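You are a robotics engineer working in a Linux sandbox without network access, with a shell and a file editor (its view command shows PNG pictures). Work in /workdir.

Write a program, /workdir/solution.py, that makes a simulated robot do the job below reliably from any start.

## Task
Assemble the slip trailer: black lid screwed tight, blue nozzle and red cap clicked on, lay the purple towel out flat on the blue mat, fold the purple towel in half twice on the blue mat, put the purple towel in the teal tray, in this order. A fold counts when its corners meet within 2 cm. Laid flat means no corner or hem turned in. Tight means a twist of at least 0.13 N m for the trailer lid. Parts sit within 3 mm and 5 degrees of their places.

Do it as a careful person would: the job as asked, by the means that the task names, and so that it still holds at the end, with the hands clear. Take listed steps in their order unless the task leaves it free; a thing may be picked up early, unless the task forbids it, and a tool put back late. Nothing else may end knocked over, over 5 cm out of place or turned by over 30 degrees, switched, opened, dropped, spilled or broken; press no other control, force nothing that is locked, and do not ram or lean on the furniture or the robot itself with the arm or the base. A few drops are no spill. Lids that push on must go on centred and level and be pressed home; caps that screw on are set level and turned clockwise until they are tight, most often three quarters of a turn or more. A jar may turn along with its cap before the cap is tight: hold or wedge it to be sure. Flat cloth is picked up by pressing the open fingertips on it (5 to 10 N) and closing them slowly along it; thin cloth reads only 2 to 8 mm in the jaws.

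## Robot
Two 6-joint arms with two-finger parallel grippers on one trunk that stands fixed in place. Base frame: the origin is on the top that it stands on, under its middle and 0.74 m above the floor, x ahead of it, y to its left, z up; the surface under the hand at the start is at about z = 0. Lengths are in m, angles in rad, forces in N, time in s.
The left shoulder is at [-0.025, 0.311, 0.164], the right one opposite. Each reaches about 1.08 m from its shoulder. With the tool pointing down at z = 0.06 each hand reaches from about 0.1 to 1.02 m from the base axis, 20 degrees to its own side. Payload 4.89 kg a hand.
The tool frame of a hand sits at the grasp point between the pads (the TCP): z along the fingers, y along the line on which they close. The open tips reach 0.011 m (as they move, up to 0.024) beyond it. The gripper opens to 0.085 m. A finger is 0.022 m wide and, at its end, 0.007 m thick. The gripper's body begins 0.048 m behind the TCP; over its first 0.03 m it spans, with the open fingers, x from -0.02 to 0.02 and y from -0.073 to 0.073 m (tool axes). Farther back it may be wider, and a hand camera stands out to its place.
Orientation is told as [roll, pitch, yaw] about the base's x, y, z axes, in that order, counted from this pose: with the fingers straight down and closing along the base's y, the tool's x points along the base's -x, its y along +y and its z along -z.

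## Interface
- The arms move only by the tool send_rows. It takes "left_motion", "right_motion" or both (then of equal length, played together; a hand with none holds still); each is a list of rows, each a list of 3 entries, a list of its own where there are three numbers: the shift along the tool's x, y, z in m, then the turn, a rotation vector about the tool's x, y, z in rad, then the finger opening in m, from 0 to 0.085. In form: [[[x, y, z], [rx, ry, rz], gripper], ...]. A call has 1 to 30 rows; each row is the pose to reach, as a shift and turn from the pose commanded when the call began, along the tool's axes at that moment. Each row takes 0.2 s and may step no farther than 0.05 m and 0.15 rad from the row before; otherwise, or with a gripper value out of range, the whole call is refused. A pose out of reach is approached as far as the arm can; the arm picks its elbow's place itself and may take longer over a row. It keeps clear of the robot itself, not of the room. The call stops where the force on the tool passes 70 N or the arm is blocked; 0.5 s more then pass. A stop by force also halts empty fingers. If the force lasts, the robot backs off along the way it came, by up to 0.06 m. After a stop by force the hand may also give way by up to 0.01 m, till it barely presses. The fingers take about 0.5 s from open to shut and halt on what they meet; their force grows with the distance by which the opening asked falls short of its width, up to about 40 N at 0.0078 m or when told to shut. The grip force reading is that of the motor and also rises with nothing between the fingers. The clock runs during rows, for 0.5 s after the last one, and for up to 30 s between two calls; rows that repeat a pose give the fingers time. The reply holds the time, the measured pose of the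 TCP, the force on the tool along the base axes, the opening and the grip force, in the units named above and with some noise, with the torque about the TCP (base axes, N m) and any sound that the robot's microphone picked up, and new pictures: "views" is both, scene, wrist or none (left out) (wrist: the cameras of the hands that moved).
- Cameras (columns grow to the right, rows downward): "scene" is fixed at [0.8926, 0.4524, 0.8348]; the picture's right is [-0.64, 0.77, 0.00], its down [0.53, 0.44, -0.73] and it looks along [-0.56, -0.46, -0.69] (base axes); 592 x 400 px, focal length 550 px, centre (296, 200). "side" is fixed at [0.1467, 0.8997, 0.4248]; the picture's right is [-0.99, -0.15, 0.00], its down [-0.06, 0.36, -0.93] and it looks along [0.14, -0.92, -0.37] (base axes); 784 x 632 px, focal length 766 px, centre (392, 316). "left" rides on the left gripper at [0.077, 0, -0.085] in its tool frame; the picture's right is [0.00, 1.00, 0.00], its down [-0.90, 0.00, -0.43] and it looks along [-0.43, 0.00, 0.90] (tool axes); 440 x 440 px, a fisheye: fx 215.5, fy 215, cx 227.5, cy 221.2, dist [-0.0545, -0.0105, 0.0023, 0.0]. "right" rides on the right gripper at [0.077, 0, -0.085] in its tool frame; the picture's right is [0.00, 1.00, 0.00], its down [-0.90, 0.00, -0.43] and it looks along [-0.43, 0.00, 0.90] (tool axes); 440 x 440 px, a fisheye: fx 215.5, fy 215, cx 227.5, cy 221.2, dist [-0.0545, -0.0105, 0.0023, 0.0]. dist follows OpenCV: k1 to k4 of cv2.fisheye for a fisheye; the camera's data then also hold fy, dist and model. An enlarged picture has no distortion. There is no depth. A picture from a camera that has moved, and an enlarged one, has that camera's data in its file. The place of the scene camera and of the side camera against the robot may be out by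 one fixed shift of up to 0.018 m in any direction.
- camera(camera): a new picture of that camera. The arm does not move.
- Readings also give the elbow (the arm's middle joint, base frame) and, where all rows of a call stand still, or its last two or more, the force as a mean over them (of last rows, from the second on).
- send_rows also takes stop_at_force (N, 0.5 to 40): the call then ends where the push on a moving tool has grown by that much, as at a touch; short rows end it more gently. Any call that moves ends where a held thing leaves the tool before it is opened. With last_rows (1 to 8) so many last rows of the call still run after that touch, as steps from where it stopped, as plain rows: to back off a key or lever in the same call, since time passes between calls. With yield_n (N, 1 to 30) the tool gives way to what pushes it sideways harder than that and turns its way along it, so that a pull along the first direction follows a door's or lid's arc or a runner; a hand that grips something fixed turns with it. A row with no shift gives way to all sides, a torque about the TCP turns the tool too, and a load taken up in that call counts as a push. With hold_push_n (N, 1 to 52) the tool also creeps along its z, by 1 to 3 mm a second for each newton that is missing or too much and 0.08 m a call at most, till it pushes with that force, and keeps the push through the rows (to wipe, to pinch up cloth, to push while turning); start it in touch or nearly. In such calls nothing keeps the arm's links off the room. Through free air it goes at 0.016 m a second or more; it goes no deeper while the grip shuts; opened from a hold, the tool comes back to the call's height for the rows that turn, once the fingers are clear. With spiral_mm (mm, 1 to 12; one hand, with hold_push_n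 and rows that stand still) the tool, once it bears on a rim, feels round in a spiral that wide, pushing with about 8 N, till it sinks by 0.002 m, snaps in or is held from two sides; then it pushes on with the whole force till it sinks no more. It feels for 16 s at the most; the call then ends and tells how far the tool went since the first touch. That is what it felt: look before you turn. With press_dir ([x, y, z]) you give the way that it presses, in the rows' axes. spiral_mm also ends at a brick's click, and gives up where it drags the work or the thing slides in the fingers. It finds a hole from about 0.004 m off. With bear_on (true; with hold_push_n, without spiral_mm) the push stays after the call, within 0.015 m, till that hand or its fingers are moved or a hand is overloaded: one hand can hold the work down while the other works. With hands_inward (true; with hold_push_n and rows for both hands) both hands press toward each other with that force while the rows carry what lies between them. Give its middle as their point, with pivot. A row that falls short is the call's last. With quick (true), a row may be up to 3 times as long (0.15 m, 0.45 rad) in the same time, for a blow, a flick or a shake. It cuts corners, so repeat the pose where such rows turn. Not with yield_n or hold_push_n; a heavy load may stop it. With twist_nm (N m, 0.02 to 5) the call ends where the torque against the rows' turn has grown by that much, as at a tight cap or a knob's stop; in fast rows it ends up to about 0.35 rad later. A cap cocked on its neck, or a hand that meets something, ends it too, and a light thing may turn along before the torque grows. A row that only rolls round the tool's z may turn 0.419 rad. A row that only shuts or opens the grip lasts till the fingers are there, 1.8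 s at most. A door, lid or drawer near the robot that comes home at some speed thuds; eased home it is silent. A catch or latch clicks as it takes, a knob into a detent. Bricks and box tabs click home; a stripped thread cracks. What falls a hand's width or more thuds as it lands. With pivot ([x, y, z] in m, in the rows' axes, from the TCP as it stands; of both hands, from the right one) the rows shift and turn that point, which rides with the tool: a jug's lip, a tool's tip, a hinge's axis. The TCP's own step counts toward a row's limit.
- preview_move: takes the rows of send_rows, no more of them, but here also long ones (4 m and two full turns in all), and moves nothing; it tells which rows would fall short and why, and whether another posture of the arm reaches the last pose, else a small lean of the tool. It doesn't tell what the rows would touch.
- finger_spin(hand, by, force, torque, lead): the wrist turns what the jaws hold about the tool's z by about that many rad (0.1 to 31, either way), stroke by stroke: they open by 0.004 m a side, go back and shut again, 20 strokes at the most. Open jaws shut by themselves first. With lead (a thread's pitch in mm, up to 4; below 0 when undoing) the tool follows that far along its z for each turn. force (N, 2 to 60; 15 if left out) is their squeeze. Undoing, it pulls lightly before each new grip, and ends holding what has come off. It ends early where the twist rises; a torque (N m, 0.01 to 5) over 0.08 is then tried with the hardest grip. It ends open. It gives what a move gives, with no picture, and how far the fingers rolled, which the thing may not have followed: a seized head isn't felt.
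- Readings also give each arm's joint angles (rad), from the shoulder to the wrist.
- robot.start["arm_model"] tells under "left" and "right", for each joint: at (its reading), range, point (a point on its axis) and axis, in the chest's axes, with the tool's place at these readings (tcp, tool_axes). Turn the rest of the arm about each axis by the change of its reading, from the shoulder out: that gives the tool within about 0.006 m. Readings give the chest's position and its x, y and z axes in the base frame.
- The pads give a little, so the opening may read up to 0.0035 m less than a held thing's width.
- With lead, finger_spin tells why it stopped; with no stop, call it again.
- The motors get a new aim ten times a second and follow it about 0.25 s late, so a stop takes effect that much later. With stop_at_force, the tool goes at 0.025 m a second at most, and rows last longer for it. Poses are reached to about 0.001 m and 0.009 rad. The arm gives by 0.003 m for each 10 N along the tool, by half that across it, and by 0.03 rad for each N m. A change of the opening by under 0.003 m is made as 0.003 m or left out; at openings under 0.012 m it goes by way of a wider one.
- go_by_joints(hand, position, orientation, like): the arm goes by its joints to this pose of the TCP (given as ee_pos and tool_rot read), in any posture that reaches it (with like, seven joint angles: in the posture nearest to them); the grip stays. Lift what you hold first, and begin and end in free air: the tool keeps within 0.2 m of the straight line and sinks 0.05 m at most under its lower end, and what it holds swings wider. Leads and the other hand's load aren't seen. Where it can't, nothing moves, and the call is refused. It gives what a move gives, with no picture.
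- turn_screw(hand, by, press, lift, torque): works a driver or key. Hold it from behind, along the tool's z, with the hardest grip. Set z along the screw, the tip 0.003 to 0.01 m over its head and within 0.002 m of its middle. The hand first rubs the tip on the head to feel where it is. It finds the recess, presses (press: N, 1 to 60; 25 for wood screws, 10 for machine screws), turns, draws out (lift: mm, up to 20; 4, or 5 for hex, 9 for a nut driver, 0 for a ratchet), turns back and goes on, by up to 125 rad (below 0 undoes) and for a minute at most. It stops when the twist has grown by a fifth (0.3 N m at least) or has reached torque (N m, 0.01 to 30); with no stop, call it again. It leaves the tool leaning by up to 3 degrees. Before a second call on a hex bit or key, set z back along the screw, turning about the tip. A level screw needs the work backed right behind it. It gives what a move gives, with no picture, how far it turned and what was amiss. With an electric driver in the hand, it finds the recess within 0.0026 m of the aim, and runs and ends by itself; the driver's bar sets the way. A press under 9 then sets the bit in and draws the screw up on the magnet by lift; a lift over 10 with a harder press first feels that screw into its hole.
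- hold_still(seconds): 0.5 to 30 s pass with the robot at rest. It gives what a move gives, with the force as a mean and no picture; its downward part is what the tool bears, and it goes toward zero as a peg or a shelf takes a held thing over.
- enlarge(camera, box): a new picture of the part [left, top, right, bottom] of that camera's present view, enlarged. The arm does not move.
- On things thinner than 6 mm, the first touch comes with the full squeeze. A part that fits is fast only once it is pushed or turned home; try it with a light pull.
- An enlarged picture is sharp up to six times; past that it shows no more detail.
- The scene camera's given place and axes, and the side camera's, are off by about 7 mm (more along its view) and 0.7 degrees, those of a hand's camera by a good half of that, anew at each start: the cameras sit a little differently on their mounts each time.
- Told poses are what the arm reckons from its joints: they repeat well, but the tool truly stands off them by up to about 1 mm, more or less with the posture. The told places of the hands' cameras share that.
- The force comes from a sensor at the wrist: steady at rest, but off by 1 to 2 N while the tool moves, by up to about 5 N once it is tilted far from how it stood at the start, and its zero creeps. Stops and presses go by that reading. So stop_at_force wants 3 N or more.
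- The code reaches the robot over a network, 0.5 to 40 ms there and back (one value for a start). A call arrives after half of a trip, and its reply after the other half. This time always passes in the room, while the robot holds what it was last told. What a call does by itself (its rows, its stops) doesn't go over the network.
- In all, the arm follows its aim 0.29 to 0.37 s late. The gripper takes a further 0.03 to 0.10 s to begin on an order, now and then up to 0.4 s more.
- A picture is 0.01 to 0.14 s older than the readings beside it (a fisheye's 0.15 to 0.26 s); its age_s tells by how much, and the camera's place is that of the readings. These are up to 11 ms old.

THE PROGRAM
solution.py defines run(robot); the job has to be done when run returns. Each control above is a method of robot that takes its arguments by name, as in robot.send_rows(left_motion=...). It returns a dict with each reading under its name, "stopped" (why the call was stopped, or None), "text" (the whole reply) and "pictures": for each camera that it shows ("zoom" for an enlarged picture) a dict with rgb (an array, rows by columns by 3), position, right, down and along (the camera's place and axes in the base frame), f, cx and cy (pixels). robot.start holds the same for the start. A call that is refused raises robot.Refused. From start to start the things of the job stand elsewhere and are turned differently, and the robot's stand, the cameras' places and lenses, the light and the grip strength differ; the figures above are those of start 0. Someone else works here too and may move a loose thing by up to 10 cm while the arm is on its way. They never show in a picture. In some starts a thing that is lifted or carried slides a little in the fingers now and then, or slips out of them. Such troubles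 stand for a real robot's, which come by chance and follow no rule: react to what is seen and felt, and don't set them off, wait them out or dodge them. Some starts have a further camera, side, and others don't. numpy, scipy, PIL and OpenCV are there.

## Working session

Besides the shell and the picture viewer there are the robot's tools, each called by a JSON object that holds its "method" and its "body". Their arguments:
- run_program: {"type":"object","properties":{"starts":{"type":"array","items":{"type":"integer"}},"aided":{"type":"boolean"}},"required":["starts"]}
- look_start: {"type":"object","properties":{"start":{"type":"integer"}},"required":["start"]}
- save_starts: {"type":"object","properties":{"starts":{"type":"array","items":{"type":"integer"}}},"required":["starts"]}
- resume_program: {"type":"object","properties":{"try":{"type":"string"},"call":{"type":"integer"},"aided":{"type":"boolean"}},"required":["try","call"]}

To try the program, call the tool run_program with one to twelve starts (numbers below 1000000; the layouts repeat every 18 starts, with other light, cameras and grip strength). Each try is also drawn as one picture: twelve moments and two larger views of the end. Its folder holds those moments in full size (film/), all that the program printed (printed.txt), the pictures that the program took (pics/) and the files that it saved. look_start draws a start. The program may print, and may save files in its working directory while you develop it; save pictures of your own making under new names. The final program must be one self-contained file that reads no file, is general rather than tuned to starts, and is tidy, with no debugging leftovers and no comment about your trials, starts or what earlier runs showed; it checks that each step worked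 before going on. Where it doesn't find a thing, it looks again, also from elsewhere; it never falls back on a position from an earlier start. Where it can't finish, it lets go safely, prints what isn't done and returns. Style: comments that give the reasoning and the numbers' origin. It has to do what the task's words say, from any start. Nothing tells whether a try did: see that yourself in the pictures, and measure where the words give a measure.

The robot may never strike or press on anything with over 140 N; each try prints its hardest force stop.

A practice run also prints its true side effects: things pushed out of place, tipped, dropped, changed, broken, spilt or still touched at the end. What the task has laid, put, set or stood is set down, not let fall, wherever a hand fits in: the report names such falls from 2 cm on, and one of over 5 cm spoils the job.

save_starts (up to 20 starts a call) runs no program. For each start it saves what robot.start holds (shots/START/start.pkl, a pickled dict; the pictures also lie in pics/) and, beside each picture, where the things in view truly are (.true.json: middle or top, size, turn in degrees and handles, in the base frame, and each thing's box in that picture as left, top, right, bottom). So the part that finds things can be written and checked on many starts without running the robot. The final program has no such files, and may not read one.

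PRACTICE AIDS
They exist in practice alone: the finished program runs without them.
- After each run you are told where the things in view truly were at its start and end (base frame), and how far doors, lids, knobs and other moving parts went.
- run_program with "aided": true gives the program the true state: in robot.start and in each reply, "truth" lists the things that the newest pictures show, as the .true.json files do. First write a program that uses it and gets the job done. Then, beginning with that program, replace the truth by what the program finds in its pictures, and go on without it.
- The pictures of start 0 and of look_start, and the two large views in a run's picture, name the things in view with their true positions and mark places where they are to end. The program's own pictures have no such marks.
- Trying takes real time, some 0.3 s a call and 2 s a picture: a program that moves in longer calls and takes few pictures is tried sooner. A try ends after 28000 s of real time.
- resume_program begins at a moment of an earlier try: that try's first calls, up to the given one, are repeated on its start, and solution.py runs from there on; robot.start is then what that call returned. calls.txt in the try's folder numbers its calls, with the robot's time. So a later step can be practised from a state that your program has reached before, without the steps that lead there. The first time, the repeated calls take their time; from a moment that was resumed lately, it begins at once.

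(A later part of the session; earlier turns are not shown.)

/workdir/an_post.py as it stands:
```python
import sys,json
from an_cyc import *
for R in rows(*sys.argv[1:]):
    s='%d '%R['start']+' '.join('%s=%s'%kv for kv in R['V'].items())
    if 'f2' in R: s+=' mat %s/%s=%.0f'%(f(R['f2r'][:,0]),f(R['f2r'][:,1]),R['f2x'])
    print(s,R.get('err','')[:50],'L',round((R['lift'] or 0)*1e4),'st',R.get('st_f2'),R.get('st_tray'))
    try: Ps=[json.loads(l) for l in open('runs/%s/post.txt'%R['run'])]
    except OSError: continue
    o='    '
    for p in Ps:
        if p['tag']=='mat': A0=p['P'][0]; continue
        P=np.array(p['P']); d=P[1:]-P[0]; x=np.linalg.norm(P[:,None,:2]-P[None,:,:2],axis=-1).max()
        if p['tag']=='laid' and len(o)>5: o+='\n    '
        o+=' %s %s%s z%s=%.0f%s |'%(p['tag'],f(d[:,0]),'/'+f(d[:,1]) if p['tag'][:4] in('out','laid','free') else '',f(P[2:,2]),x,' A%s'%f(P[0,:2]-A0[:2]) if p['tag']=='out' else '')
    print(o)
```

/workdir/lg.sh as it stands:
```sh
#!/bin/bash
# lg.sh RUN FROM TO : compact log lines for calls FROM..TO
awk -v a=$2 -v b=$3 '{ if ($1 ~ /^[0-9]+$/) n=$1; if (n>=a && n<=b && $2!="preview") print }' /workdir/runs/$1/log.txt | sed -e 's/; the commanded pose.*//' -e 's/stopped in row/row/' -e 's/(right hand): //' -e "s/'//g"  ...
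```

{"method": "run_program", "body": {"starts": [201,202,203,205,207,208,209,210,211,212,214,215], "aided": true}}

```text
start 201: the program ran to its end; ended at 373 s after 194 calls; force stops 0; side effects: none; picture: runs/087_start201/film.png
truly, at the start (base frame, m): slip trailer bottle middle [0.501, -0.186, 0.042], turned -41.0 degrees; trailer lid middle [0.402, -0.205, 0.013], turned 78.0 degrees; trailer nozzle middle [0.348, -0.168, 0.007], turned 51.0 degrees; nozzle cap middle [0.301, -0.201, 0.008], turned -13.0 degrees; purple towel middle [0.3, 0.172, 0.021], its own corners [[0.219, 0.154, 0.003], [0.323, 0.248, 0.004], [0.432, 0.155, 0.003], [0.239, 0.074, 0.003]], 29% lying open; blue mat top [0.42, 0.125, 0.0], turned -90.0 degrees; teal tray top [0.417, -0.397, 0.004], turned -77.0 degrees; teal tray middle [0.417, -0.397, 0.02], turned 13.0 degrees
truly, at the end (base frame, m): slip trailer bottle middle [0.501, -0.186, 0.042], turned -41.0 degrees; trailer lid middle [0.402, -0.205, 0.013], turned 78.0 degrees; trailer nozzle middle [0.348, -0.168, 0.007], turned 51.0 degrees; nozzle cap middle [0.301, -0.201, 0.008], turned -13.0 degrees; purple towel middle [0.399, -0.443, 0.017], its own corners [[0.503, -0.481, 0.035], [0.501, -0.49, 0.013], [0.505, -0.485, 0.011], [0.505, -0.481, 0.007]], 26% lying open; blue mat top [0.42, 0.125, 0.0], turned -90.0 degrees; teal tray top [0.417, -0.398, 0.004], turned -77.0 degrees; folded orange t-shirt middle [0.351, 0.55, 0.031], turned -89.0 degrees; teal tray middle [0.417, -0.398, 0.02], turned 13.0 degrees; folded orange t-shirt middle [0.35, 0.542, 0.01], turned -91.0 degrees; orange t-shirt middle [0.655, 0.575, 0.036], its own corners (two of the hem, then the upper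 outer ends) [[0.585, 0.573, 0.006], [0.647, 0.574, 0.006], [0.685, 0.479, 0.005], [0.598, 0.655, 0.009]], the middle of its top edge [0.74, 0.577, 0.007], 19% lying open; shirt basket middle [0.65, 0.57, 0.03], turned -90.0 degrees
truly, parts that move: clay scale tare button slides from 0 (shut) to 2 (open) mm: -0 at the start, -0 to -0 on the way, -0 at the end
Done.

start 202: the program ran to its end; ended at 346 s after 175 calls; force stops 0; side effects: none; picture: runs/087_start202/film.png
truly, at the start (base frame, m): slip trailer bottle middle [0.427, -0.225, 0.042], turned -122.0 degrees; trailer lid middle [0.155, -0.22, 0.013], turned -87.0 degrees; trailer nozzle middle [0.309, -0.23, 0.007], turned -28.0 degrees; nozzle cap middle [0.501, -0.227, 0.008], turned 64.0 degrees; purple towel middle [0.25, 0.122, 0.021], its own corners [[0.169, 0.104, 0.003], [0.273, 0.198, 0.004], [0.382, 0.105, 0.003], [0.189, 0.025, 0.003]], 29% lying open; blue mat top [0.37, 0.075, 0.0], turned -90.0 degrees; teal tray top [0.361, -0.447, 0.004], turned -101.0 degrees; teal tray middle [0.361, -0.447, 0.02], turned -11.0 degrees; clay pat middle [0.81, -0.25, 0.134], turned -79.0 degrees; clay pat middle [0.81, -0.4, 0.134], turned -81.0 degrees; round sponge middle [0.82, -0.51, 0.134]
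truly, at the end (base frame, m): slip trailer bottle middle [0.427, -0.225, 0.042], turned -122.0 degrees; trailer lid middle [0.155, -0.22, 0.013], turned -87.0 degrees; trailer nozzle middle [0.309, -0.23, 0.007], turned -28.0 degrees; nozzle cap middle [0.501, -0.227, 0.008], turned 64.0 degrees; purple towel middle [0.331, -0.483, 0.015], its own corners [[0.416, -0.551, 0.027], [0.413, -0.567, 0.019], [0.413, -0.566, 0.012], [0.413, -0.557, 0.007]], 27% lying open; blue mat top [0.37, 0.075, 0.0], turned -90.0 degrees; teal tray top [0.361, -0.447, 0.004], turned -101.0 degrees; folded orange t-shirt middle [0.301, 0.5, 0.031], turned -89.0 degrees; teal tray middle [0.361, -0.447, 0.02], turned -11.0 degrees; folded orange t-shirt middle [0.3, 0.492, 0.01], turned -91.0 degrees; orange t-shirt middle [0.605, 0.525, 0.036], its own corners (two of the hem, then the upper outer ends) [[0.535, 0.523, 0.006], [0.596, 0.524, 0.006], [0.635, 0.429, 0.005], [0.548, 0.606, 0.009]], the middle of its top edge [0.69, 0.527, 0.007], 19% lying open; shirt basket middle [0.6, 0.52, 0.03], turned -90.0 degrees; round sponge middle [0.82, -0.51, 0.134]; clay pat middle [0.81, -0.4, 0.134], turned -81.0 degrees; clay pat middle [0.81, -0.325, 0.134], turned -79.0 degrees
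truly, parts that move: clay scale tare button slides from 0 (shut) to 2 (open) mm: -0 at the start, -0 to -0 on the way, -0 at the end
Mishap: a move ended early (stopped in row 5 (right hand): the held thing left the tool; the commanded pose is now the measured one).
Not done (a move ended early (stopped in row 5 (right hand): the held thing left the tool; the commanded pose is now the measured one)): lay the towel out, fold it twice and put it in the tray

start 203: the program ran to its end; ended at 370 s after 193 calls; force stops 0; side effects: none; picture: runs/087_start203/film.png
truly, at the start (base frame, m): slip trailer bottle middle [0.235, -0.223, 0.042], turned 10.0 degrees; trailer lid middle [0.553, -0.229, 0.013], turned -9.0 degrees; trailer nozzle middle [0.389, -0.249, 0.007], turned -22.0 degrees; nozzle cap middle [0.485, -0.272, 0.008], turned 161.0 degrees; purple towel middle [0.25, 0.122, 0.021], its own corners [[0.169, 0.104, 0.003], [0.273, 0.198, 0.004], [0.382, 0.105, 0.003], [0.189, 0.024, 0.003]], 29% lying open; blue mat top [0.37, 0.075, 0.0], turned -90.0 degrees; teal tray top [0.339, -0.437, 0.004], turned -84.0 degrees; teal tray middle [0.339, -0.437, 0.02], turned 6.0 degrees; round sponge middle [0.82, -0.51, 0.134]; clay pat middle [0.81, -0.4, 0.134], turned -81.0 degrees
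truly, at the end (base frame, m): slip trailer bottle middle [0.235, -0.223, 0.042], turned 10.0 degrees; trailer lid middle [0.553, -0.229, 0.013], turned -9.0 degrees; trailer nozzle middle [0.389, -0.249, 0.007], turned -22.0 degrees; nozzle cap middle [0.485, -0.272, 0.008], turned 161.0 degrees; purple towel middle [0.326, -0.48, 0.016], its own corners [[0.429, -0.529, 0.029], [0.425, -0.539, 0.014], [0.422, -0.539, 0.009], [0.424, -0.53, 0.007]], 27% lying open; blue mat top [0.37, 0.075, 0.0], turned -90.0 degrees; teal tray top [0.339, -0.439, 0.004], turned -84.0 degrees; folded orange t-shirt middle [0.301, 0.5, 0.031], turned -89.0 degrees; teal tray middle [0.339, -0.439, 0.02], turned 6.0 degrees; folded orange t-shirt middle [0.3, 0.492, 0.01], turned -91.0 degrees; orange t-shirt middle [0.605, 0.525, 0.036], its own corners (two of the hem, then the upper outer ends) [[0.535, 0.523, 0.006], [0.597, 0.524, 0.006], [0.635, 0.429, 0.005], [0.548, 0.605, 0.009]], the middle of its top edge [0.69, 0.527, 0.007], 19% lying open; shirt basket middle [0.6, 0.52, 0.03], turned -90.0 degrees; round sponge middle [0.82, -0.51, 0.134]; clay pat middle [0.81, -0.4, 0.134], turned -81.0 degrees; clay pat middle [0.81, -0.325, 0.134], turned -79.0 degrees
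truly, parts that move: clay scale tare button slides from 0 (shut) to 2 (open) mm: -0 at the start, -0 to -0 on the way, -0 at the end
Done.

start 205: the program ran to its end; ended at 375 s after 194 calls; force stops 0; side effects: none; picture: runs/087_start205/film.png
truly, at the start (base frame, m): slip trailer bottle middle [0.562, -0.212, 0.042], turned -61.0 degrees; trailer lid middle [0.438, -0.245, 0.013], turned -55.0 degrees; trailer nozzle middle [0.335, -0.245, 0.007], turned -90.0 degrees; nozzle cap middle [0.179, -0.233, 0.008], turned -171.0 degrees; purple towel middle [0.3, 0.122, 0.021], its own corners [[0.219, 0.104, 0.003], [0.323, 0.198, 0.004], [0.432, 0.105, 0.003], [0.239, 0.025, 0.003]], 29% lying open; blue mat top [0.42, 0.075, 0.0], turned -90.0 degrees; teal tray top [0.364, -0.431, 0.004], turned -101.0 degrees; teal tray middle [0.364, -0.431, 0.02], turned -11.0 degrees
truly, at the end (base frame, m): slip trailer bottle middle [0.562, -0.212, 0.042], turned -61.0 degrees; trailer lid middle [0.438, -0.245, 0.013], turned -55.0 degrees; trailer nozzle middle [0.335, -0.245, 0.007], turned -90.0 degrees; nozzle cap middle [0.179, -0.233, 0.008], turned -171.0 degrees; purple towel middle [0.341, -0.467, 0.016], its own corners [[0.422, -0.537, 0.029], [0.421, -0.554, 0.014], [0.423, -0.55, 0.01], [0.425, -0.54, 0.007]], 27% lying open; blue mat top [0.42, 0.075, 0.0], turned -90.0 degrees; teal tray top [0.364, -0.432, 0.004], turned -101.0 degrees; folded orange t-shirt middle [0.351, 0.5, 0.031], turned -89.0 degrees; teal tray middle [0.364, -0.432, 0.02], turned -11.0 degrees; folded orange t-shirt middle [0.35, 0.492, 0.01], turned -91.0 degrees; orange t-shirt middle [0.655, 0.525, 0.036], its own corners (two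 of the hem, then the upper outer ends) [[0.585, 0.523, 0.006], [0.646, 0.524, 0.006], [0.685, 0.429, 0.005], [0.598, 0.606, 0.009]], the middle of its top edge [0.74, 0.527, 0.007], 19% lying open; shirt basket middle [0.65, 0.52, 0.03], turned -90.0 degrees
truly, parts that move: clay scale tare button slides from 0 (shut) to 2 (open) mm: -0 at the start, -0 to -0 on the way, -0 at the end
Done.

start 207: the program ran to its end; ended at 364 s after 194 calls; force stops 0; side effects: none; picture: runs/087_start207/film.png
truly, at the start (base frame, m): slip trailer bottle middle [0.577, -0.177, 0.042], turned -120.0 degrees; trailer lid middle [0.484, -0.202, 0.013], turned 88.0 degrees; trailer nozzle middle [0.269, -0.23, 0.007], turned -109.0 degrees; nozzle cap middle [0.358, -0.189, 0.008], turned 177.0 degrees; purple towel middle [0.3, 0.172, 0.021], its own corners [[0.219, 0.154, 0.003], [0.323, 0.248, 0.004], [0.432, 0.155, 0.003], [0.239, 0.075, 0.003]], 29% lying open; blue mat top [0.42, 0.125, 0.0], turned -90.0 degrees; teal tray top [0.41, -0.389, 0.004], turned -88.0 degrees; teal tray middle [0.41, -0.389, 0.02], turned 2.0 degrees; round sponge middle [0.87, -0.46, 0.134]; clay pat middle [0.86, -0.35, 0.134], turned -81.0 degrees; clay pat middle [0.86, -0.2, 0.134], turned -79.0 degrees
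truly, at the end (base frame, m): slip trailer bottle middle [0.577, -0.177, 0.042], turned -120.0 degrees; trailer lid middle [0.484, -0.202, 0.013], turned 88.0 degrees; trailer nozzle middle [0.269, -0.23, 0.007], turned -109.0 degrees; nozzle cap middle [0.358, -0.189, 0.008], turned 177.0 degrees; purple towel middle [0.389, -0.431, 0.015], its own corners [[0.491, -0.479, 0.027], [0.489, -0.495, 0.016], [0.48, -0.496, 0.011], [0.481, -0.488, 0.007]], 27% lying open; blue mat top [0.42, 0.125, 0.0], turned -90.0 degrees; teal tray top [0.41, -0.39, 0.004], turned -88.0 degrees; folded orange t-shirt middle [0.351, 0.55, 0.031], turned -89.0 degrees; teal tray middle [0.41, -0.39, 0.02], turned 2.0 degrees; folded orange t-shirt middle [0.35, 0.542, 0.01], turned -91.0 degrees; orange t-shirt middle [0.655, 0.575, 0.036], its own corners (two of the hem, then the upper outer ends) [[0.585, 0.573, 0.006], [0.646, 0.574, 0.006], [0.685, 0.479, 0.005], [0.598, 0.656, 0.009]], the middle of its top edge [0.74, 0.577, 0.007], 19% lying open; shirt basket middle [0.65, 0.57, 0.03], turned -90.0 degrees
truly, parts that move: clay scale tare button slides from 0 (shut) to 2 (open) mm: -0 at the start, -0 to -0 on the way, -0 at the end
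Done.

start 208: the program ran to its end; ended at 407 s after 211 calls; force stops 0; side effects: none; picture: runs/087_start208/film.png
truly, at the start (base frame, m): slip trailer bottle middle [0.557, -0.267, 0.042], turned -80.0 degrees; trailer lid middle [0.434, -0.293, 0.013], turned -106.0 degrees; trailer nozzle middle [0.37, -0.292, 0.007], turned -89.0 degrees; nozzle cap middle [0.268, -0.334, 0.008], turned -165.0 degrees; purple towel middle [0.25, 0.072, 0.021], its own corners [[0.169, 0.054, 0.003], [0.273, 0.148, 0.004], [0.382, 0.055, 0.003], [0.189, -0.025, 0.003]], 29% lying open; blue mat top [0.37, 0.025, 0.0], turned -90.0 degrees; teal tray top [0.316, -0.5, 0.004], turned -97.0 degrees; teal tray middle [0.316, -0.5, 0.02], turned -7.0 degrees; round sponge middle [0.82, -0.56, 0.134]
truly, at the end (base frame, m): slip trailer bottle middle [0.557, -0.267, 0.042], turned -80.0 degrees; trailer lid middle [0.434, -0.293, 0.013], turned -106.0 degrees; trailer nozzle middle [0.37, -0.292, 0.007], turned -89.0 degrees; nozzle cap middle [0.268, -0.334, 0.008], turned -165.0 degrees; purple towel middle [0.286, -0.536, 0.016], its own corners [[0.372, -0.607, 0.027], [0.369, -0.618, 0.014], [0.367, -0.612, 0.01], [0.371, -0.606, 0.007]], 27% lying open; blue mat top [0.37, 0.025, 0.0], turned -90.0 degrees; teal tray top [0.316, -0.502, 0.004], turned -97.0 degrees; folded orange t-shirt middle [0.301, 0.45, 0.031], turned -89.0 degrees; teal tray middle [0.316, -0.502, 0.02], turned -7.0 degrees; folded orange t-shirt middle [0.3, 0.442, 0.01], turned -91.0 degrees; orange t-shirt middle [0.605, 0.475, 0.036], its own corners (two of the hem, then the upper outer ends) [[0.535, 0.473, 0.006], [0.596, 0.474, 0.006], [0.635, 0.379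, 0.005], [0.548, 0.556, 0.009]], the middle of its top edge [0.69, 0.477, 0.007], 19% lying open; shirt basket middle [0.6, 0.47, 0.03], turned -90.0 degrees; clay pat middle [0.81, -0.45, 0.134], turned -81.0 degrees; round sponge middle [0.82, -0.56, 0.134]; clay pat middle [0.81, -0.375, 0.134], turned -79.0 degrees
truly, parts that move: clay scale tare button slides from 0 (shut) to 2 (open) mm: -0 at the start, -0 to -0 on the way, -0 at the end
Done.

start 209: the program ran to its end; ended at 392 s after 213 calls; force stops 0; side effects: none; picture: runs/087_start209/film.png
truly, at the start (base frame, m): slip trailer bottle middle [0.305, -0.176, 0.042], turned -87.0 degrees; trailer lid middle [0.515, -0.187, 0.013], turned -126.0 degrees; trailer nozzle middle [0.213, -0.283, 0.007], turned -98.0 degrees; nozzle cap middle [0.462, -0.167, 0.008], turned 176.0 degrees; purple towel middle [0.3, 0.172, 0.021], its own corners [[0.219, 0.154, 0.003], [0.323, 0.248, 0.004], [0.432, 0.155, 0.003], [0.239, 0.074, 0.003]], 29% lying open; blue mat top [0.42, 0.125, 0.0], turned -90.0 degrees; teal tray top [0.499, -0.397, 0.004], turned -87.0 degrees; teal tray middle [0.499, -0.397, 0.02], turned 3.0 degrees
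truly, at the end (base frame, m): slip trailer bottle middle [0.305, -0.176, 0.042], turned -87.0 degrees; trailer lid middle [0.515, -0.187, 0.013], turned -126.0 degrees; trailer nozzle middle [0.213, -0.283, 0.007], turned -98.0 degrees; nozzle cap middle [0.462, -0.167, 0.008], turned 176.0 degrees; purple towel middle [0.479, -0.442, 0.015], its own corners [[0.58, -0.488, 0.028], [0.58, -0.503, 0.016], [0.576, -0.503, 0.01], [0.575, -0.496, 0.007]], 27% lying open; blue mat top [0.42, 0.125, 0.0], turned -90.0 degrees; teal tray top [0.499, -0.4, 0.004], turned -87.0 degrees; folded orange t-shirt middle [0.351, 0.55, 0.031], turned -89.0 degrees; folded orange t-shirt middle [0.35, 0.542, 0.01], turned -91.0 degrees; teal tray middle [0.499, -0.4, 0.02], turned 3.0 degrees; orange t-shirt middle [0.655, 0.575, 0.036], its own corners (two of the hem, then the upper outer ends) [[0.585, 0.573, 0.006], [0.647, 0.574, 0.006], [0.685, 0.479, 0.005], [0.598, 0.655, 0.009]], the middle of its top edge [0.74, 0.577, 0.007], 19% lying open; shirt basket middle [0.65, 0.57, 0.03], turned -90.0 degrees
truly, parts that move: clay scale tare button slides from 0 (shut) to 2 (open) mm: -0 at the start, -0 to -0 on the way, -0 at the end
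Done.

start 210: the program ran to its end; ended at 285 s after 143 calls; force stops 0; side effects: none; picture: runs/087_start210/film.png
truly, at the start (base frame, m): slip trailer bottle middle [0.412, -0.202, 0.042], turned -40.0 degrees; trailer lid middle [0.564, -0.235, 0.013], turned -45.0 degrees; trailer nozzle middle [0.271, -0.261, 0.007], turned 71.0 degrees; nozzle cap middle [0.481, -0.23, 0.008], turned -109.0 degrees; purple towel middle [0.25, 0.122, 0.021], its own corners [[0.169, 0.104, 0.003], [0.273, 0.198, 0.004], [0.382, 0.105, 0.003], [0.189, 0.024, 0.003]], 29% lying open; blue mat top [0.37, 0.075, 0.0], turned -90.0 degrees; teal tray top [0.459, -0.417, 0.004], turned -92.0 degrees; teal tray middle [0.459, -0.417, 0.02], turned -2.0 degrees; clay pat middle [0.81, -0.25, 0.134], turned -79.0 degrees; round sponge middle [0.82, -0.51, 0.134]; clay pat middle [0.81, -0.4, 0.134], turned -81.0 degrees
truly, at the end (base frame, m): slip trailer bottle middle [0.412, -0.202, 0.042], turned -40.0 degrees; trailer lid middle [0.564, -0.235, 0.013], turned -45.0 degrees; trailer nozzle middle [0.271, -0.261, 0.007], turned 71.0 degrees; nozzle cap middle [0.48, -0.23, 0.008], turned 162.0 degrees; purple towel middle [0.466, -0.073, 0.018], its own corners [[0.576, -0.072, 0.005], [0.501, -0.154, 0.003], [0.472, 0.072, 0.008], [0.458, 0.072, 0.003]], 28% lying open; blue mat top [0.37, 0.075, 0.0], turned -90.0 degrees; teal tray top [0.459, -0.417, 0.004], turned -92.0 degrees; folded orange t-shirt middle [0.301, 0.5, 0.031], turned -89.0 degrees; teal tray middle [0.459, -0.417, 0.02], turned -2.0 degrees; folded orange t-shirt middle [0.3, 0.492, 0.01], turned -91.0 degrees; orange t-shirt middle [0.605, 0.525, 0.036], its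 own corners (two of the hem, then the upper outer ends) [[0.535, 0.523, 0.006], [0.597, 0.524, 0.006], [0.635, 0.429, 0.005], [0.548, 0.605, 0.009]], the middle of its top edge [0.69, 0.527, 0.007], 19% lying open; shirt basket middle [0.6, 0.52, 0.03], turned -90.0 degrees; round sponge middle [0.82, -0.51, 0.134]; clay pat middle [0.81, -0.4, 0.134], turned -81.0 degrees; clay pat middle [0.81, -0.325, 0.134], turned -79.0 degrees
truly, parts that move: clay scale tare button slides from 0 (shut) to 2 (open) mm: -0 at the start, -0 to -0 on the way, -0 at the end
Mishap: the corners of the second fold do not meet.
Not done (the corners of the second fold do not meet): lay the towel out, fold it twice and put it in the tray

start 211: the program ran to its end; ended at 338 s after 175 calls; force stops 0; side effects: none; picture: runs/087_start211/film.png
truly, at the start (base frame, m): slip trailer bottle middle [0.547, -0.265, 0.042], turned -45.0 degrees; trailer lid middle [0.442, -0.273, 0.013], turned -2.0 degrees; trailer nozzle middle [0.277, -0.293, 0.007], turned -9.0 degrees; nozzle cap middle [0.166, -0.289, 0.008], turned -148.0 degrees; purple towel middle [0.25, 0.072, 0.021], its own corners [[0.169, 0.054, 0.003], [0.273, 0.148, 0.004], [0.382, 0.055, 0.003], [0.189, -0.025, 0.003]], 29% lying open; blue mat top [0.37, 0.025, 0.0], turned -90.0 degrees; teal tray top [0.312, -0.505, 0.004], turned -89.0 degrees; clay pat middle [0.81, -0.3, 0.134], turned -79.0 degrees; clay pat middle [0.81, -0.375, 0.134], turned -79.0 degrees; clay pat middle [0.81, -0.45, 0.134], turned -81.0 degrees; clay scale tare button middle [0.945, -0.324, 0.139], slid to -0.0 (shut 0.0, open 0.002); round sponge middle [0.82, -0.56, 0.134]; clay scale middle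 [1.0, -0.41, 0.129], turned 180.0 degrees
truly, at the end (base frame, m): slip trailer bottle middle [0.547, -0.265, 0.042], turned -45.0 degrees; trailer lid middle [0.442, -0.273, 0.013], turned -2.0 degrees; trailer nozzle middle [0.277, -0.293, 0.007], turned -9.0 degrees; nozzle cap middle [0.166, -0.289, 0.008], turned -148.0 degrees; purple towel middle [0.283, -0.531, 0.019], its own corners [[0.393, -0.6, 0.013], [0.378, -0.613, 0.01], [0.36, -0.613, 0.008], [0.299, -0.578, 0.006]], 29% lying open; blue mat top [0.37, 0.025, 0.0], turned -90.0 degrees; teal tray top [0.312, -0.505, 0.004], turned -89.0 degrees; folded orange t-shirt middle [0.301, 0.45, 0.031], turned -89.0 degrees; teal tray middle [0.312, -0.505, 0.02], turned 1.0 degrees; folded orange t-shirt middle [0.3, 0.442, 0.01], turned -91.0 degrees; orange t-shirt middle [0.605, 0.475, 0.036], its own corners (two of the hem, then the upper outer ends) [[0.535, 0.473, 0.006], [0.596, 0.474, 0.006], [0.635, 0.379, 0.005], [0.548, 0.556, 0.009]], the middle of its top edge [0.69, 0.477, 0.007], 19% lying open; shirt basket middle [0.6, 0.47, 0.03], turned -90.0 degrees; clay pat middle [0.81, -0.45, 0.134], turned -81.0 degrees; round sponge middle [0.82, -0.56, 0.134]; clay pat middle [0.81, -0.375, 0.134], turned -79.0 degrees
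truly, parts that move: clay scale tare button slides from 0 (shut) to 2 (open) mm: -0 at the start, -0 to -0 on the way, -0 at the end
Mishap: a move ended early (stopped in row 5 (right hand): the held thing left the tool; the commanded pose is now the measured one).
Not done (a move ended early (stopped in row 5 (right hand): the held thing left the tool; the commanded pose is now the measured one)): lay the towel out, fold it twice and put it in the tray

start 212: the program ran to its end; ended at 367 s after 194 calls; force stops 0; side effects: none; picture: runs/087_start212/film.png
truly, at the start (base frame, m): slip trailer bottle middle [0.384, -0.231, 0.042], turned -91.0 degrees; trailer lid middle [0.245, -0.283, 0.013], turned -71.0 degrees; trailer nozzle middle [0.182, -0.213, 0.007], turned -64.0 degrees; nozzle cap middle [0.114, -0.266, 0.008], turned 71.0 degrees; purple towel middle [0.25, 0.122, 0.021], its own corners [[0.169, 0.104, 0.003], [0.273, 0.198, 0.004], [0.382, 0.105, 0.003], [0.189, 0.024, 0.003]], 29% lying open; blue mat top [0.37, 0.075, 0.0], turned -90.0 degrees; teal tray top [0.409, -0.452, 0.004], turned -94.0 degrees; teal tray middle [0.409, -0.452, 0.02], turned -4.0 degrees; round sponge middle [0.82, -0.51, 0.134]; clay pat middle [0.81, -0.4, 0.134], turned -81.0 degrees; clay pat middle [0.81, -0.325, 0.134], turned -79.0 degrees; clay pat middle [0.81, -0.25, 0.134], turned -79.0 degrees
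truly, at the end (base frame, m): slip trailer bottle middle [0.384, -0.231, 0.042], turned -91.0 degrees; trailer lid middle [0.245, -0.283, 0.013], turned -71.0 degrees; trailer nozzle middle [0.182, -0.213, 0.007], turned -64.0 degrees; nozzle cap middle [0.114, -0.266, 0.008], turned 71.0 degrees; purple towel middle [0.383, -0.489, 0.015], its own corners [[0.478, -0.548, 0.027], [0.471, -0.564, 0.021], [0.473, -0.561, 0.015], [0.473, -0.554, 0.007]], 27% lying open; blue mat top [0.37, 0.075, 0.0], turned -90.0 degrees; teal tray top [0.409, -0.452, 0.004], turned -94.0 degrees; teal tray middle [0.409, -0.452, 0.02], turned -4.0 degrees; folded orange t-shirt middle [0.301, 0.5, 0.031], turned -89.0 degrees; folded orange t-shirt middle [0.3, 0.492, 0.01], turned -91.0 degrees; orange t-shirt middle [0.605, 0.525, 0.036], its own corners (two of the hem, then the upper outer ends) [[0.535, 0.523, 0.006], [0.597, 0.524, 0.006], [0.635, 0.429, 0.005], [0.548, 0.605, 0.009]], the middle of its top edge [0.69, 0.527, 0.007], 19% lying open; shirt basket middle [0.6, 0.52, 0.03], turned -90.0 degrees; round sponge middle [0.82, -0.51, 0.134]; clay pat middle [0.81, -0.4, 0.134], turned -81.0 degrees; clay pat middle [0.81, -0.325, 0.134], turned -79.0 degrees
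truly, parts that move: clay scale tare button slides from 0 (shut) to 2 (open) mm: -0 at the start, -0 to -0 on the way, -0 at the end
Done.

start 214: the program ran to its end; ended at 399 s after 209 calls; force stops 0; side effects: none; picture: runs/087_start214/film.png
truly, at the start (base frame, m): slip trailer bottle middle [0.53, -0.169, 0.042], turned 169.0 degrees; trailer lid middle [0.407, -0.199, 0.013], turned 144.0 degrees; trailer nozzle middle [0.257, -0.175, 0.007], turned -163.0 degrees; nozzle cap middle [0.475, -0.21, 0.008], turned -83.0 degrees; purple towel middle [0.3, 0.172, 0.021], its own corners [[0.219, 0.154, 0.003], [0.323, 0.248, 0.004], [0.432, 0.155, 0.003], [0.239, 0.074, 0.003]], 29% lying open; blue mat top [0.42, 0.125, 0.0], turned -90.0 degrees; teal tray top [0.33, -0.395, 0.004], turned -94.0 degrees; teal tray middle [0.33, -0.395, 0.02], turned -4.0 degrees
truly, at the end (base frame, m): slip trailer bottle middle [0.53, -0.169, 0.042], turned 169.0 degrees; trailer lid middle [0.407, -0.199, 0.013], turned 144.0 degrees; trailer nozzle middle [0.257, -0.175, 0.007], turned -163.0 degrees; nozzle cap middle [0.475, -0.21, 0.008], turned -83.0 degrees; purple towel middle [0.312, -0.435, 0.016], its own corners [[0.401, -0.496, 0.032], [0.403, -0.508, 0.012], [0.396, -0.506, 0.007], [0.401, -0.499, 0.007]], 27% lying open; blue mat top [0.42, 0.125, 0.0], turned -90.0 degrees; teal tray top [0.33, -0.395, 0.004], turned -94.0 degrees; folded orange t-shirt middle [0.351, 0.55, 0.031], turned -89.0 degrees; folded orange t-shirt middle [0.35, 0.542, 0.01], turned -91.0 degrees; teal tray middle [0.33, -0.395, 0.02], turned -4.0 degrees; orange t-shirt middle [0.655, 0.575, 0.036], its own corners (two of the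 hem, then the upper outer ends) [[0.585, 0.573, 0.006], [0.647, 0.574, 0.006], [0.685, 0.479, 0.005], [0.598, 0.655, 0.009]], the middle of its top edge [0.74, 0.577, 0.007], 19% lying open; shirt basket middle [0.65, 0.57, 0.03], turned -90.0 degrees
truly, parts that move: clay scale tare button slides from 0 (shut) to 2 (open) mm: -0 at the start, -0 to -0 on the way, -0 at the end
Done.

start 215: the program ran to its end; ended at 358 s after 192 calls; force stops 0; side effects: none; picture: runs/087_start215/film.png
truly, at the start (base frame, m): slip trailer bottle middle [0.583, -0.319, 0.042], turned 60.0 degrees; trailer lid middle [0.441, -0.272, 0.013], turned 137.0 degrees; trailer nozzle middle [0.352, -0.261, 0.007], turned 149.0 degrees; nozzle cap middle [0.321, -0.329, 0.008], turned -3.0 degrees; purple towel middle [0.3, 0.072, 0.021], its own corners [[0.219, 0.054, 0.003], [0.323, 0.148, 0.004], [0.432, 0.055, 0.003], [0.239, -0.026, 0.003]], 29% lying open; blue mat top [0.42, 0.025, 0.0], turned -90.0 degrees; teal tray top [0.369, -0.48, 0.004], turned -86.0 degrees; teal tray middle [0.369, -0.48, 0.02], turned 4.0 degrees; round sponge middle [0.87, -0.56, 0.134]; clay pat middle [0.86, -0.45, 0.134], turned -81.0 degrees; clay pat middle [0.86, -0.375, 0.134], turned -79.0 degrees
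truly, at the end (base frame, m): slip trailer bottle middle [0.583, -0.319, 0.042], turned 60.0 degrees; trailer lid middle [0.441, -0.272, 0.013], turned 137.0 degrees; trailer nozzle middle [0.352, -0.261, 0.007], turned 149.0 degrees; nozzle cap middle [0.321, -0.329, 0.008], turned -3.0 degrees; purple towel middle [0.35, -0.523, 0.016], its own corners [[0.45, -0.576, 0.03], [0.446, -0.586, 0.012], [0.442, -0.584, 0.007], [0.446, -0.576, 0.007]], 27% lying open; blue mat top [0.42, 0.025, 0.0], turned -90.0 degrees; teal tray top [0.369, -0.483, 0.004], turned -86.0 degrees; teal tray middle [0.369, -0.483, 0.02], turned 4.0 degrees; folded orange t-shirt middle [0.351, 0.45, 0.031], turned -89.0 degrees; folded orange t-shirt middle [0.35, 0.442, 0.01], turned -91.0 degrees; orange t-shirt middle [0.655, 0.475, 0.036], its own corners (two of the hem, then the upper outer ends) [[0.585, 0.473, 0.006], [0.647, 0.474, 0.006], [0.685, 0.379, 0.005], [0.598, 0.555, 0.009]], the middle of its top edge [0.74, 0.477, 0.007], 19% lying open; shirt basket middle [0.65, 0.47, 0.03], turned -90.0 degrees
truly, parts that move: clay scale tare button slides from 0 (shut) to 2 (open) mm: -0 at the start, -0 to -0 on the way, -0 at the end
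Done.
```

```bash
cd /workdir && python3 an_post.py 087; for s in 202 211; do tail -12 runs/087_start$s/log.txt | cut -c1-170; done; python3 an_cyc.py 087 | cut -c1-200
```

```text
201 back=0.055 push=6 mat 9,20,4/-4,-5,-4=21  L 124 st 15.4 5.4
     laid 5,16,0/-1,-7,-2 z13,27=17 | free7 6,11,-1/-1,-6,-2 z15,31=13 | free11 5,9,-2/-1,-6,-2 z14,33=11 | free15 4,8,0/-1,-6,-2 z13,35=10 |
202 back=0.055 push=10 mat 12,13,-3/6,5,2=16 tray@170 a move ended early (stopped in row 5 (rig L 136 st 16.4 None
     laid 9,12,-6/2,2,2 z19,27=18 |
203 back=0.04 push=6 mat 10,16,0/-1,-6,-1=17  L 125 st 15.4 5.4
     laid 8,12,-5/-2,0,2 z24,29=17 | free3 7,10,-4/-2,0,4 z15,27=14 | free7 8,9,-3/-4,-1,4 z14,28=13 | free11 9,9,0/-3,0,5 z14,29=12 |
205 back=0.028 push=10 mat 10,16,0/6,5,-6=19  L 119 st 17.0 20.4
     laid 9,15,-4/1,0,-3 z17,28=20 | free-1 10,16,-4/2,1,-2 z17,27=20 | free3 10,15,-3/1,0,-2 z14,28=18 | free7 10,14,-2/0,-1,-4 z14,29=17 |
207 back=0.04 push=3 mat 13,11,-7/3,8,7=20  L 144 st 19.0 17.4
     laid 13,7,-13/-1,8,10 z13,24=28 | free8 8,1,-12/-1,7,10 z14,29=23 | free12 8,7,-10/0,9,11 z18,25=21 | free16 8,7,-9/-1,8,10 z16,27=20 |
208 back=0.028 push=3 mat 8,16,3/1,-2,-6=16  L 137 st 16.4 5.4
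     laid 6,13,-2/-2,-2,0 z23,25=15 | free1 6,13,-2/-2,0,1 z18,25=15 | free5 6,11,-1/-3,-2,0 z15,26=12 | free9 6,12,1/-3,-1,1 z14,27=12 |
209 back=0.028 push=6 mat 9,11,-5/4,9,5=16  L 136 st 16.4 5.4
     laid 8,10,-9/0,4,6 z20,26=19 | free2 8,9,-9/0,4,6 z18,26=18 | free6 7,8,-9/0,4,6 z16,26=17 | free10 7,7,-8/1,5,6 z16,28=15 |
210 back=0.115 push=6 mat 14,43,118/0,-226,-144=230 f2@138 the corners of the second fold do not meet L 0 st None None
211 back=0.115 push=10 mat 17,15,2/-10,-2,1=20 tray@170 a move ended early (stopped in row 5 (rig L 136 st 14.4 None
     laid 36,38,21/62,80,94 z12,12=96 |
212 back=0.115 push=3 mat 11,17,0/-2,-5,-1=18  L 128 st 17.0 17.4
     laid 8,14,-5/0,-1,4 z22,28=20 | free3 7,11,-6/0,-1,4 z21,27=18 | free7 7,11,-5/0,-1,4 z21,27=17 | free11 7,10,-6/0,-1,5 z21,27=17 |
214 back=0.055 push=3 mat 9,11,-3/6,13,4=17  L 133 st 14.4 5.4
     laid 17,18,-2/-6,2,-1 z12,27=20 | free3 14,14,-3/-7,1,-1 z12,29=18 | free7 10,11,-3/-6,2,0 z12,30=15 | free11 7,9,-3/-4,3,0 z12,32=12 |
215 back=0.04 push=10 mat 10,16,0/-1,-6,-4=17  L 124 st 15.4 6.0
     laid 7,13,-5/-2,0,3 z22,28=18 | free5 8,11,-3/-2,0,5 z14,27=15 | free9 8,9,-2/-4,-1,4 z13,30=12 | free13 8,10,0/-4,-1,4 z12,30=11 |
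166 r t 329.0 [0.3742, -0.4839, 0.0702] [0.0, 0.002, -1.761] F [-0.1, 0.0, 0.3] T [0.01, 0.0, -0.01] gap 0.0704 0.1 
167 r t 329.8 [0.3749, -0.4822, 0.066] [0.0, 0.002, -1.759] F [-0.5, -0.3, 0.6] T [0.03, -0.06, 0.01] gap 0.07 0.0 
168 r t 332.5 [0.3746, -0.4823, 0.0355] [0.0, 0.002, -1.759] F [0.0, -0.3, 3.2] T [0.02, -0.04, 0.01] gap 0.0704 0.9 {'stop_at_force': 3}
    >> ["stopped in row 11 (right hand): the force on the tool changed by as much as was asked; the commanded pose now lies on the row's line, as far along as the tool go
169 r t 334.7 [0.3697, -0.5075, 0.0324] [0.002, 0.003, -1.761] F [0.1, 2.8, 8.7] T [0.03, -0.08, -0.02] gap 0.0715 2.7 {'hold_push_n': 10}
170 r t 336.0 [0.3687, -0.5083, 0.0744] [0.0, 0.001, -1.759] F [-0.7, -0.2, 0.2] T [0.02, -0.09, -0.01] gap 0.0704 0.0 
    >> ['stopped in row 5 (right hand): the held thing left the tool; the commanded pose is now the measured one']
TROUBLE a move ended early (stopped in row 5 (right hand): the held thing left the tool; the commanded pose is now the measured one) 
172 l t 338.5 [0.3817, 0.5505, 0.3513] [0.007, 0.0, 0.0] F [0.1, -0.2, -0.5] T [0.05, -0.01, -0.01] gap 0.0405 0.0 
173 r t 339.7 [0.3687, -0.5084, 0.0745] [0.0, 0.001, -1.759] F [0.0, -0.3, -0.1] T [0.04, 0.0, 0.0] gap 0.0405 0.1 
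174 r t 341.2 [0.3689, -0.5077, 0.2005] [0.002, 0.0, -1.759] F [-0.4, -0.4, -0.3] T [0.05, -0.04, 0.0] gap 0.0405 0.0 
175 r t 345.9 [0.4499, -0.5007, 0.3294] [0.0, 0.002, 0.0] F [-0.4, -0.2, 0.1] T [0.03, -0.06, -0.01] gap 0.0851 0.1 
166 r t 321.1 [0.3326, -0.468, 0.0704] [-0.002, -0.002, -1.557] F [0.0, -0.2, -0.3] T [0.06, -0.01, -0.01] gap 0.0701 0.1 
167 r t 321.9 [0.3317, -0.4685, 0.0662] [-0.002, -0.002, -1.557] F [0.2, 0.0, 0.2] T [-0.02, 0.02, 0.02] gap 0.0701 0.0 
168 r t 324.7 [0.3326, -0.4691, 0.0338] [-0.005, -0.004, -1.559] F [-0.2, 0.7, 3.0] T [-0.01, 0.1, -0.03] gap 0.0704 1.2 {'stop_at_force': 3}
    >> ["stopped in row 11 (right hand): the force on the tool changed by as much as was asked; the commanded pose now lies on the row's line, as far along as the tool go
169 r t 327.3 [0.333, -0.504, 0.0296] [-0.004, -0.002, -1.557] F [-0.5, 3.0, 7.9] T [-0.09, 0.15, -0.02] gap 0.0712 3.2 {'hold_push_n': 10}
170 r t 328.6 [0.3328, -0.5044, 0.0734] [0.0, -0.004, -1.557] F [0.6, 0.2, -0.8] T [-0.04, 0.08, -0.03] gap 0.0701 0.0 
    >> ['stopped in row 5 (right hand): the held thing left the tool; the commanded pose is now the measured one']
TROUBLE a move ended early (stopped in row 5 (right hand): the held thing left the tool; the commanded pose is now the measured one) 
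172 l t 331.0 [0.3826, 0.5503, 0.3503] [0.0, 0.0, -0.004] F [0.3, -0.4, 0.0] T [0.05, 0.05, 0.0] gap 0.04 0.0 
173 r t 332.2 [0.3328, -0.5045, 0.0734] [-0.002, -0.002, -1.557] F [0.9, 0.3, -1.1] T [-0.06, 0.1, 0.0] gap 0.04 0.0 
174 r t 333.6 [0.3322, -0.5037, 0.2] [0.0, -0.004, -1.557] F [0.2, 0.3, -0.7] T [-0.07, 0.03, 0.0] gap 0.04 0.2 
175 r t 337.8 [0.4507, -0.5009, 0.3296] [-0.004, 0.002, 0.002] F [-0.5, 0.0, -0.2] T [-0.01, -0.08, -0.01] gap 0.0851 0.1 
201.0 0.055,6 t1 st15.4,5.4 i0123 o0.98 k16 |g39,44 s10 ov-6,-4 |9,20,4/-4,-5,-4=21 |5,16,0/-1,-7,-2=17 L124 
202.0 0.055,10 t1 st16.4,None i0123 o0.98 k15 |g44,44 s12 ov5,5 |12,13,-3/6,5,2=16 |9,12,-6/2,2,2=18 L136 tray@170 a move ended early (stopped in row 5 (right hand): the held thing left the tool; the 
203.0 0.04,6 t1 st15.4,5.4 i0123 o0.97 k13 |g38,45 s12 ov-7,-1 |10,16,0/-1,-6,-1=17 |8,12,-5/-2,0,2=17 L125 
205.0 0.028,10 t1 st17.0,20.4 i0123 o0.99 k13 |g40,40 s10 ov8,6 |10,16,0/6,5,-6=19 |9,15,-5/1,0,-3=20 L119 
207.0 0.04,3 t1 st19.0,17.4 i0123 o0.98 k16 |g44,44 s14 ov0,2 |13,11,-7/3,8,7=20 |13,7,-13/-1,8,9=28 L144 
208.0 0.028,3 t1 st16.4,5.4 i0123 o0.97 k6 |g44,44 s8 ov4,0 |8,16,3/1,-2,-6=16 |6,13,-2/-2,-1,0=15 L137 
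209.0 0.028,6 t1 st16.4,5.4 i0123 o0.98 k12 |g46,46 s10 ov5,4 |9,11,-5/4,9,5=16 |8,10,-9/1,4,6=19 L136 
210.0 0.115,6 t1 i0123 o0.99 k14 |g44,44 s11 ov-2,-2 |14,43,118/0,-226,-144=230 f2@138 the corners of the second fold do not meet
211.0 0.115,10 t1 st14.4,None i0123 o0.99 k11 |g40,56 s16 ov-2,-10 |17,15,2/-10,-2,1=20 |36,38,21/62,80,94=96 L136 tray@170 a move ended early (stopped in row 5 (right hand): the held thing left the t
212.0 0.115,3 t1 st17.0,17.4 i0123 o0.97 k14 |g45,45 s12 ov-4,-3 |11,17,0/-2,-5,-1=18 |8,14,-5/0,-1,4=20 L128 
214.0 0.055,3 t1 st14.4,5.4 i0123 o0.98 k12 |g46,46 s11 ov9,6 |9,11,-3/6,13,4=17 |17,18,-2/-6,2,-1=20 L133 
215.0 0.04,10 t1 st15.4,6.0 i0123 o0.98 k14 |g44,44 s12 ov-6,-2 |10,16,0/-1,-6,-4=17 |7,13,-5/-2,0,3=18 L124 
```

```bash
cd /workdir; ./lg.sh 087_start210 118 143 170; ./lg.sh 087_start211 140 163 170
```

```text
118 l t 226.3 [.2171,.0735,.1994] [.118,-.004,-1.585] F [-.6,.9,-.5] T [-.12,-.1,-.02] gap .0564 .0 
119 l t 227.3 [.2159,.074,.13] [.117,.002,-1.584] F [-1.0,.2,.5] T [-.04,-.16,.02] gap .0564 .0 
120 r t 231.6 [.2218,-.0732,.1996] [-.119,.002,1.567] F [.7,-.5,.1] T [.08,.09,.0] gap .0564 .1 
121 r t 232.7 [.2236,-.0731,.1294] [-.119,.003,1.569] F [-.3,.0,-.3] T [.01,-.06,.01] gap .0561 .1 
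122 l t 234.6 [.2169,.0741,.0484] [.117,.0,-1.584] F [-.7,.7,.7] T [-.11,-.1,.01] gap .0564 .2 
122 r t 234.6 [.2235,-.0719,.0491] [-.119,.001,1.569] F [.4,.0,-.2] T [-.01,.06,.03] gap .0561 .0 
123 l t 236.9 [.2174,.0736,.0237] [.118,.0,-1.584] F [-.5,.8,1.9] T [-.11,-.11,.01] gap .0564 .2 {stop_at_force: 3.0}
    >> ["row 9 (left hand): the force on the tool changed by as much as was asked
124 r t 239.0 [.224,-.0719,.0269] [-.117,.001,1.569] F [1.0,-.4,1.7] T [.05,.09,.02] gap .0561 .0 {stop_at_force: 3.0}
    >> ["row 8 the force on the tool changed by as much as was asked
125 l t 241.8 [.2411,.0723,.0292] [.124,-.002,-1.583] F [-1.9,-.5,9.7] T [-.16,-.24,-.03] gap .0088 24.2 {hold_push_n: 10}
125 r t 241.8 [.2473,-.0718,.029] [-.119,.0,1.571] F [-3.8,.0,8.6] T [.0,-.07,.02] gap .0085 23.2 {hold_push_n: 10}
PINCH [(.0088,24.2),(.0085,23.2)]
FLIP [np.float64(.04923511948173324),np.float64(.056589843508016664)] [ 1.     -.0089  .    ]
126 l t 248.5 [.4457,.0739,.049] [-.898,.0,-1.583] F [.1,-1.5,-.8] T [.01,.05,-.22] gap .0071 19.6 
126 r t 248.5 [.4363,-.0712,.0501] [.901,-.002,1.566] F [-.3,2.0,-.1] T [-.07,-.16,.15] gap .0071 2.9 
127 l t 249.6 [.4454,.0738,.0545] [-.897,.0,-1.583] F [.1,-1.2,-1.4] T [.05,.22,-.26] gap .0299 .0 
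127 r t 249.6 [.4366,-.0712,.0564] [.901,-.002,1.566] F [-.5,1.7,-.5] T [-.06,-.05,.15] gap .0303 .1 
128 l t 252.3 [.5156,.0739,.0848] [-.897,.0,-1.583] F [-.4,-1.3,-1.3] T [.05,.18,-.27] gap .0299 .1 
128 r t 252.3 [.5059,-.0724,.0858] [.901,-.002,1.566] F [-.2,1.4,-.3] T [-.06,-.04,.12] gap .0303 .0 
129 l t 253.7 [.5166,.074,.1844] [-.895,.0,-1.583] F [.4,-1.2,-1.6] T [.05,.28,-.26] gap .0299 .1 
129 r t 253.7 [.5058,-.0722,.1858] [.899,-.002,1.566] F [-.7,1.5,-.8] T [-.05,-.06,.13] gap .0303 .1 
130 l t 259.4 [.5167,.074,.1843] [-.904,-.003,-1.583] F [.6,-.7,-1.4] T [.01,.25,-.22] gap .0 19.6 
130 r t 259.4 [.506,-.0724,.1867] [.899,-.002,1.566] F [-.4,1.5,-.6] T [-.05,-.02,.14] gap .0027 6.1 
131 l t 26.9 [.5167,.074,.1843] [-.904,-.003,-1.583] F [.5,-.7,-1.5] T [.0,.26,-.21] gap .0853 .1 
131 r t 26.9 [.5061,-.0733,.1863] [.899,-.002,1.566] F [-.1,1.7,-.6] T [-.07,-.05,.17] gap .0853 .0 
132 l t 262.7 [.5156,.0734,.3346] [-.902,-.003,-1.583] F [.2,-.7,-2.0] T [.01,.28,-.2] gap .0853 .1 
132 r t 262.7 [.5072,-.0729,.3366] [.897,-.002,1.566] F [.0,1.7,-.2] T [-.07,-.01,.16] gap .0853 .0 
133 l t 264.2 [.5156,.0734,.3346] [-.901,-.003,-1.583] F [.4,-.9,-1.5] T [.01,.24,-.24] gap .0 18.0 
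133 r t 264.2 [.5073,-.0729,.3365] [.899,-.002,1.566] F [-.1,1.7,-.4] T [-.07,.0,.16] gap .0 18.7 
134 r t 268.9 [.4488,-.5001,.3283] [.003,.003,.002] F [.1,.6,.2] T [-.06,.02,.01] gap .0853 .0 
135 l t 273.8 [.5226,.0371,.2004] [.004,.002,-.002] F [-.1,.1,.2] T [-.04,-.01,-.02] gap .0853 .1 
136 l t 274.7 [.5218,.0367,.1745] [.004,.002,-.002] F [-.3,1.0,.8] T [-.15,-.05,-.01] gap .0853 .0 
138 camera {camera: left} f2
TRUTH f2 [[.576,-.072,.005],[.501,-.154,.003],[.472,.072,.008],[.458,.072,.003]] .28 .047
TROUBLE the corners of the second fold do not meet 
140 l t 278.3 [.5218,.0369,.1743] [.004,.002,-.002] F [-.2,.9,.7] T [-.14,-.04,-.01] gap .0401 .0 
141 l t 279.1 [.5218,.0371,.2005] [.002,.002,-.002] F [-.5,.8,-.6] T [-.15,-.07,-.06] gap .0401 .2 
142 l t 283.8 [.3774,.5492,.3486] [.004,.0,-.002] F [.3,.6,.0] T [-.09,.04,-.01] gap .0853 .1 
143 r t 285.3 [.4489,-.5001,.3283] [.003,.003,.002] F [.0,.5,-.1] T [-.05,.01,.01] gap .0405 .0 
141 enlarge {camera: left,box: [172,63,302,193]} f2
STAGGER .014450000000000001 .49948883
142 l t 267.2 [.4753,-.0271,.2009] [.005,.0,-1.578] F [.2,-.1,-.8] T [.03,.04,-.01] gap .0851 .0 
143 l t 272.4 [.3825,.5503,.3503] [.0,.0,-.004] F [.2,-.3,-.1] T [.05,.03,.01] gap .0851 .1 
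145 camera {camera: right} tray
146 r t 278.0 [.4109,.0312,.2007] [-.398,.004,-.019] F [-.4,-.9,-.8] T [.08,-.06,.0] gap .072 .1 
147 r t 279.0 [.4111,.0304,.1427] [-.4,.004,-.019] F [.4,.0,-.8] T [-.06,.07,-.03] gap .072 .0 
148 r t 28.8 [.4113,.0304,.0624] [-.398,.004,-.019] F [.0,.1,-.6] T [-.05,.0,-.02] gap .072 .0 
149 r t 283.3 [.4109,.0307,.03] [-.396,.004,-.019] F [-.3,-1.0,.1] T [.0,.01,.01] gap .072 .1 {stop_at_force: 3.0}
    >> ["row 10 the force on the tool changed by as much as was asked
150 r t 286.9 [.4102,-.0004,.0295] [-.403,-.002,-.012] F [-.1,3.4,9.4] T [-.11,.09,-.05] gap .0141 42.5 {hold_push_n: 10}
PINCH [(.0141,42.5)]
151 r t 29.5 [.4087,-.1124,.1862] [-.402,.0,-.012] F [-.1,-.2,-1.5] T [-.07,-.01,-.01] gap .0136 41.8 
LIFTED .0136 41.8
152 r t 292.3 [.4081,-.1137,.3486] [-.402,.0,-.012] F [-.1,-.1,-2.5] T [-.12,-.04,-.02] gap .0136 41.4 
153 r t 296.9 [.1989,-.5153,.3474] [-.398,.005,-1.562] F [.7,-.8,-.9] T [.14,.1,.03] gap .008 17.2 
155 camera {camera: right} tray
156 r t 299.8 [.1995,-.5173,.348] [-.4,.005,-1.562] F [.4,-.2,-1.1] T [.05,.07,.06] gap .008 16.9 
157 r t 301.5 [.1993,-.5174,.2049] [-.4,.005,-1.564] F [.5,-.5,-.1] T [.11,.02,.07] gap .008 17.0 
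158 r t 306.5 [.3479,-.5164,.0619] [-.4,.005,-1.562] F [.0,-.6,-.2] T [.09,.04,.04] gap .008 17.1 
159 r t 308.1 [.3753,-.5158,.0503] [-.402,.005,-1.562] F [.0,-.6,-1.1] T [.07,.04,-.02] gap .0803 .0 
160 r t 309.5 [.4055,-.5149,.1706] [-.4,.003,-1.562] F [-.1,-.8,-1.3] T [.11,.07,-.07] gap .0803 .1 
161 r t 31.9 [.4055,-.515,.1705] [-.402,.005,-1.562] F [.2,-.7,-1.5] T [.09,.13,-.06] gap .0 35.1 
162 r t 311.7 [.4055,-.5151,.1998] [-.4,.004,-1.562] F [.2,-.6,-1.2] T [.1,.08,-.06] gap .0 35.5 
163 r t 315.9 [.4491,-.505,.215] [.004,-.002,-.002] F [-.1,-.4,-.7] T [.03,-.02,.0] gap .0851 .2 
```

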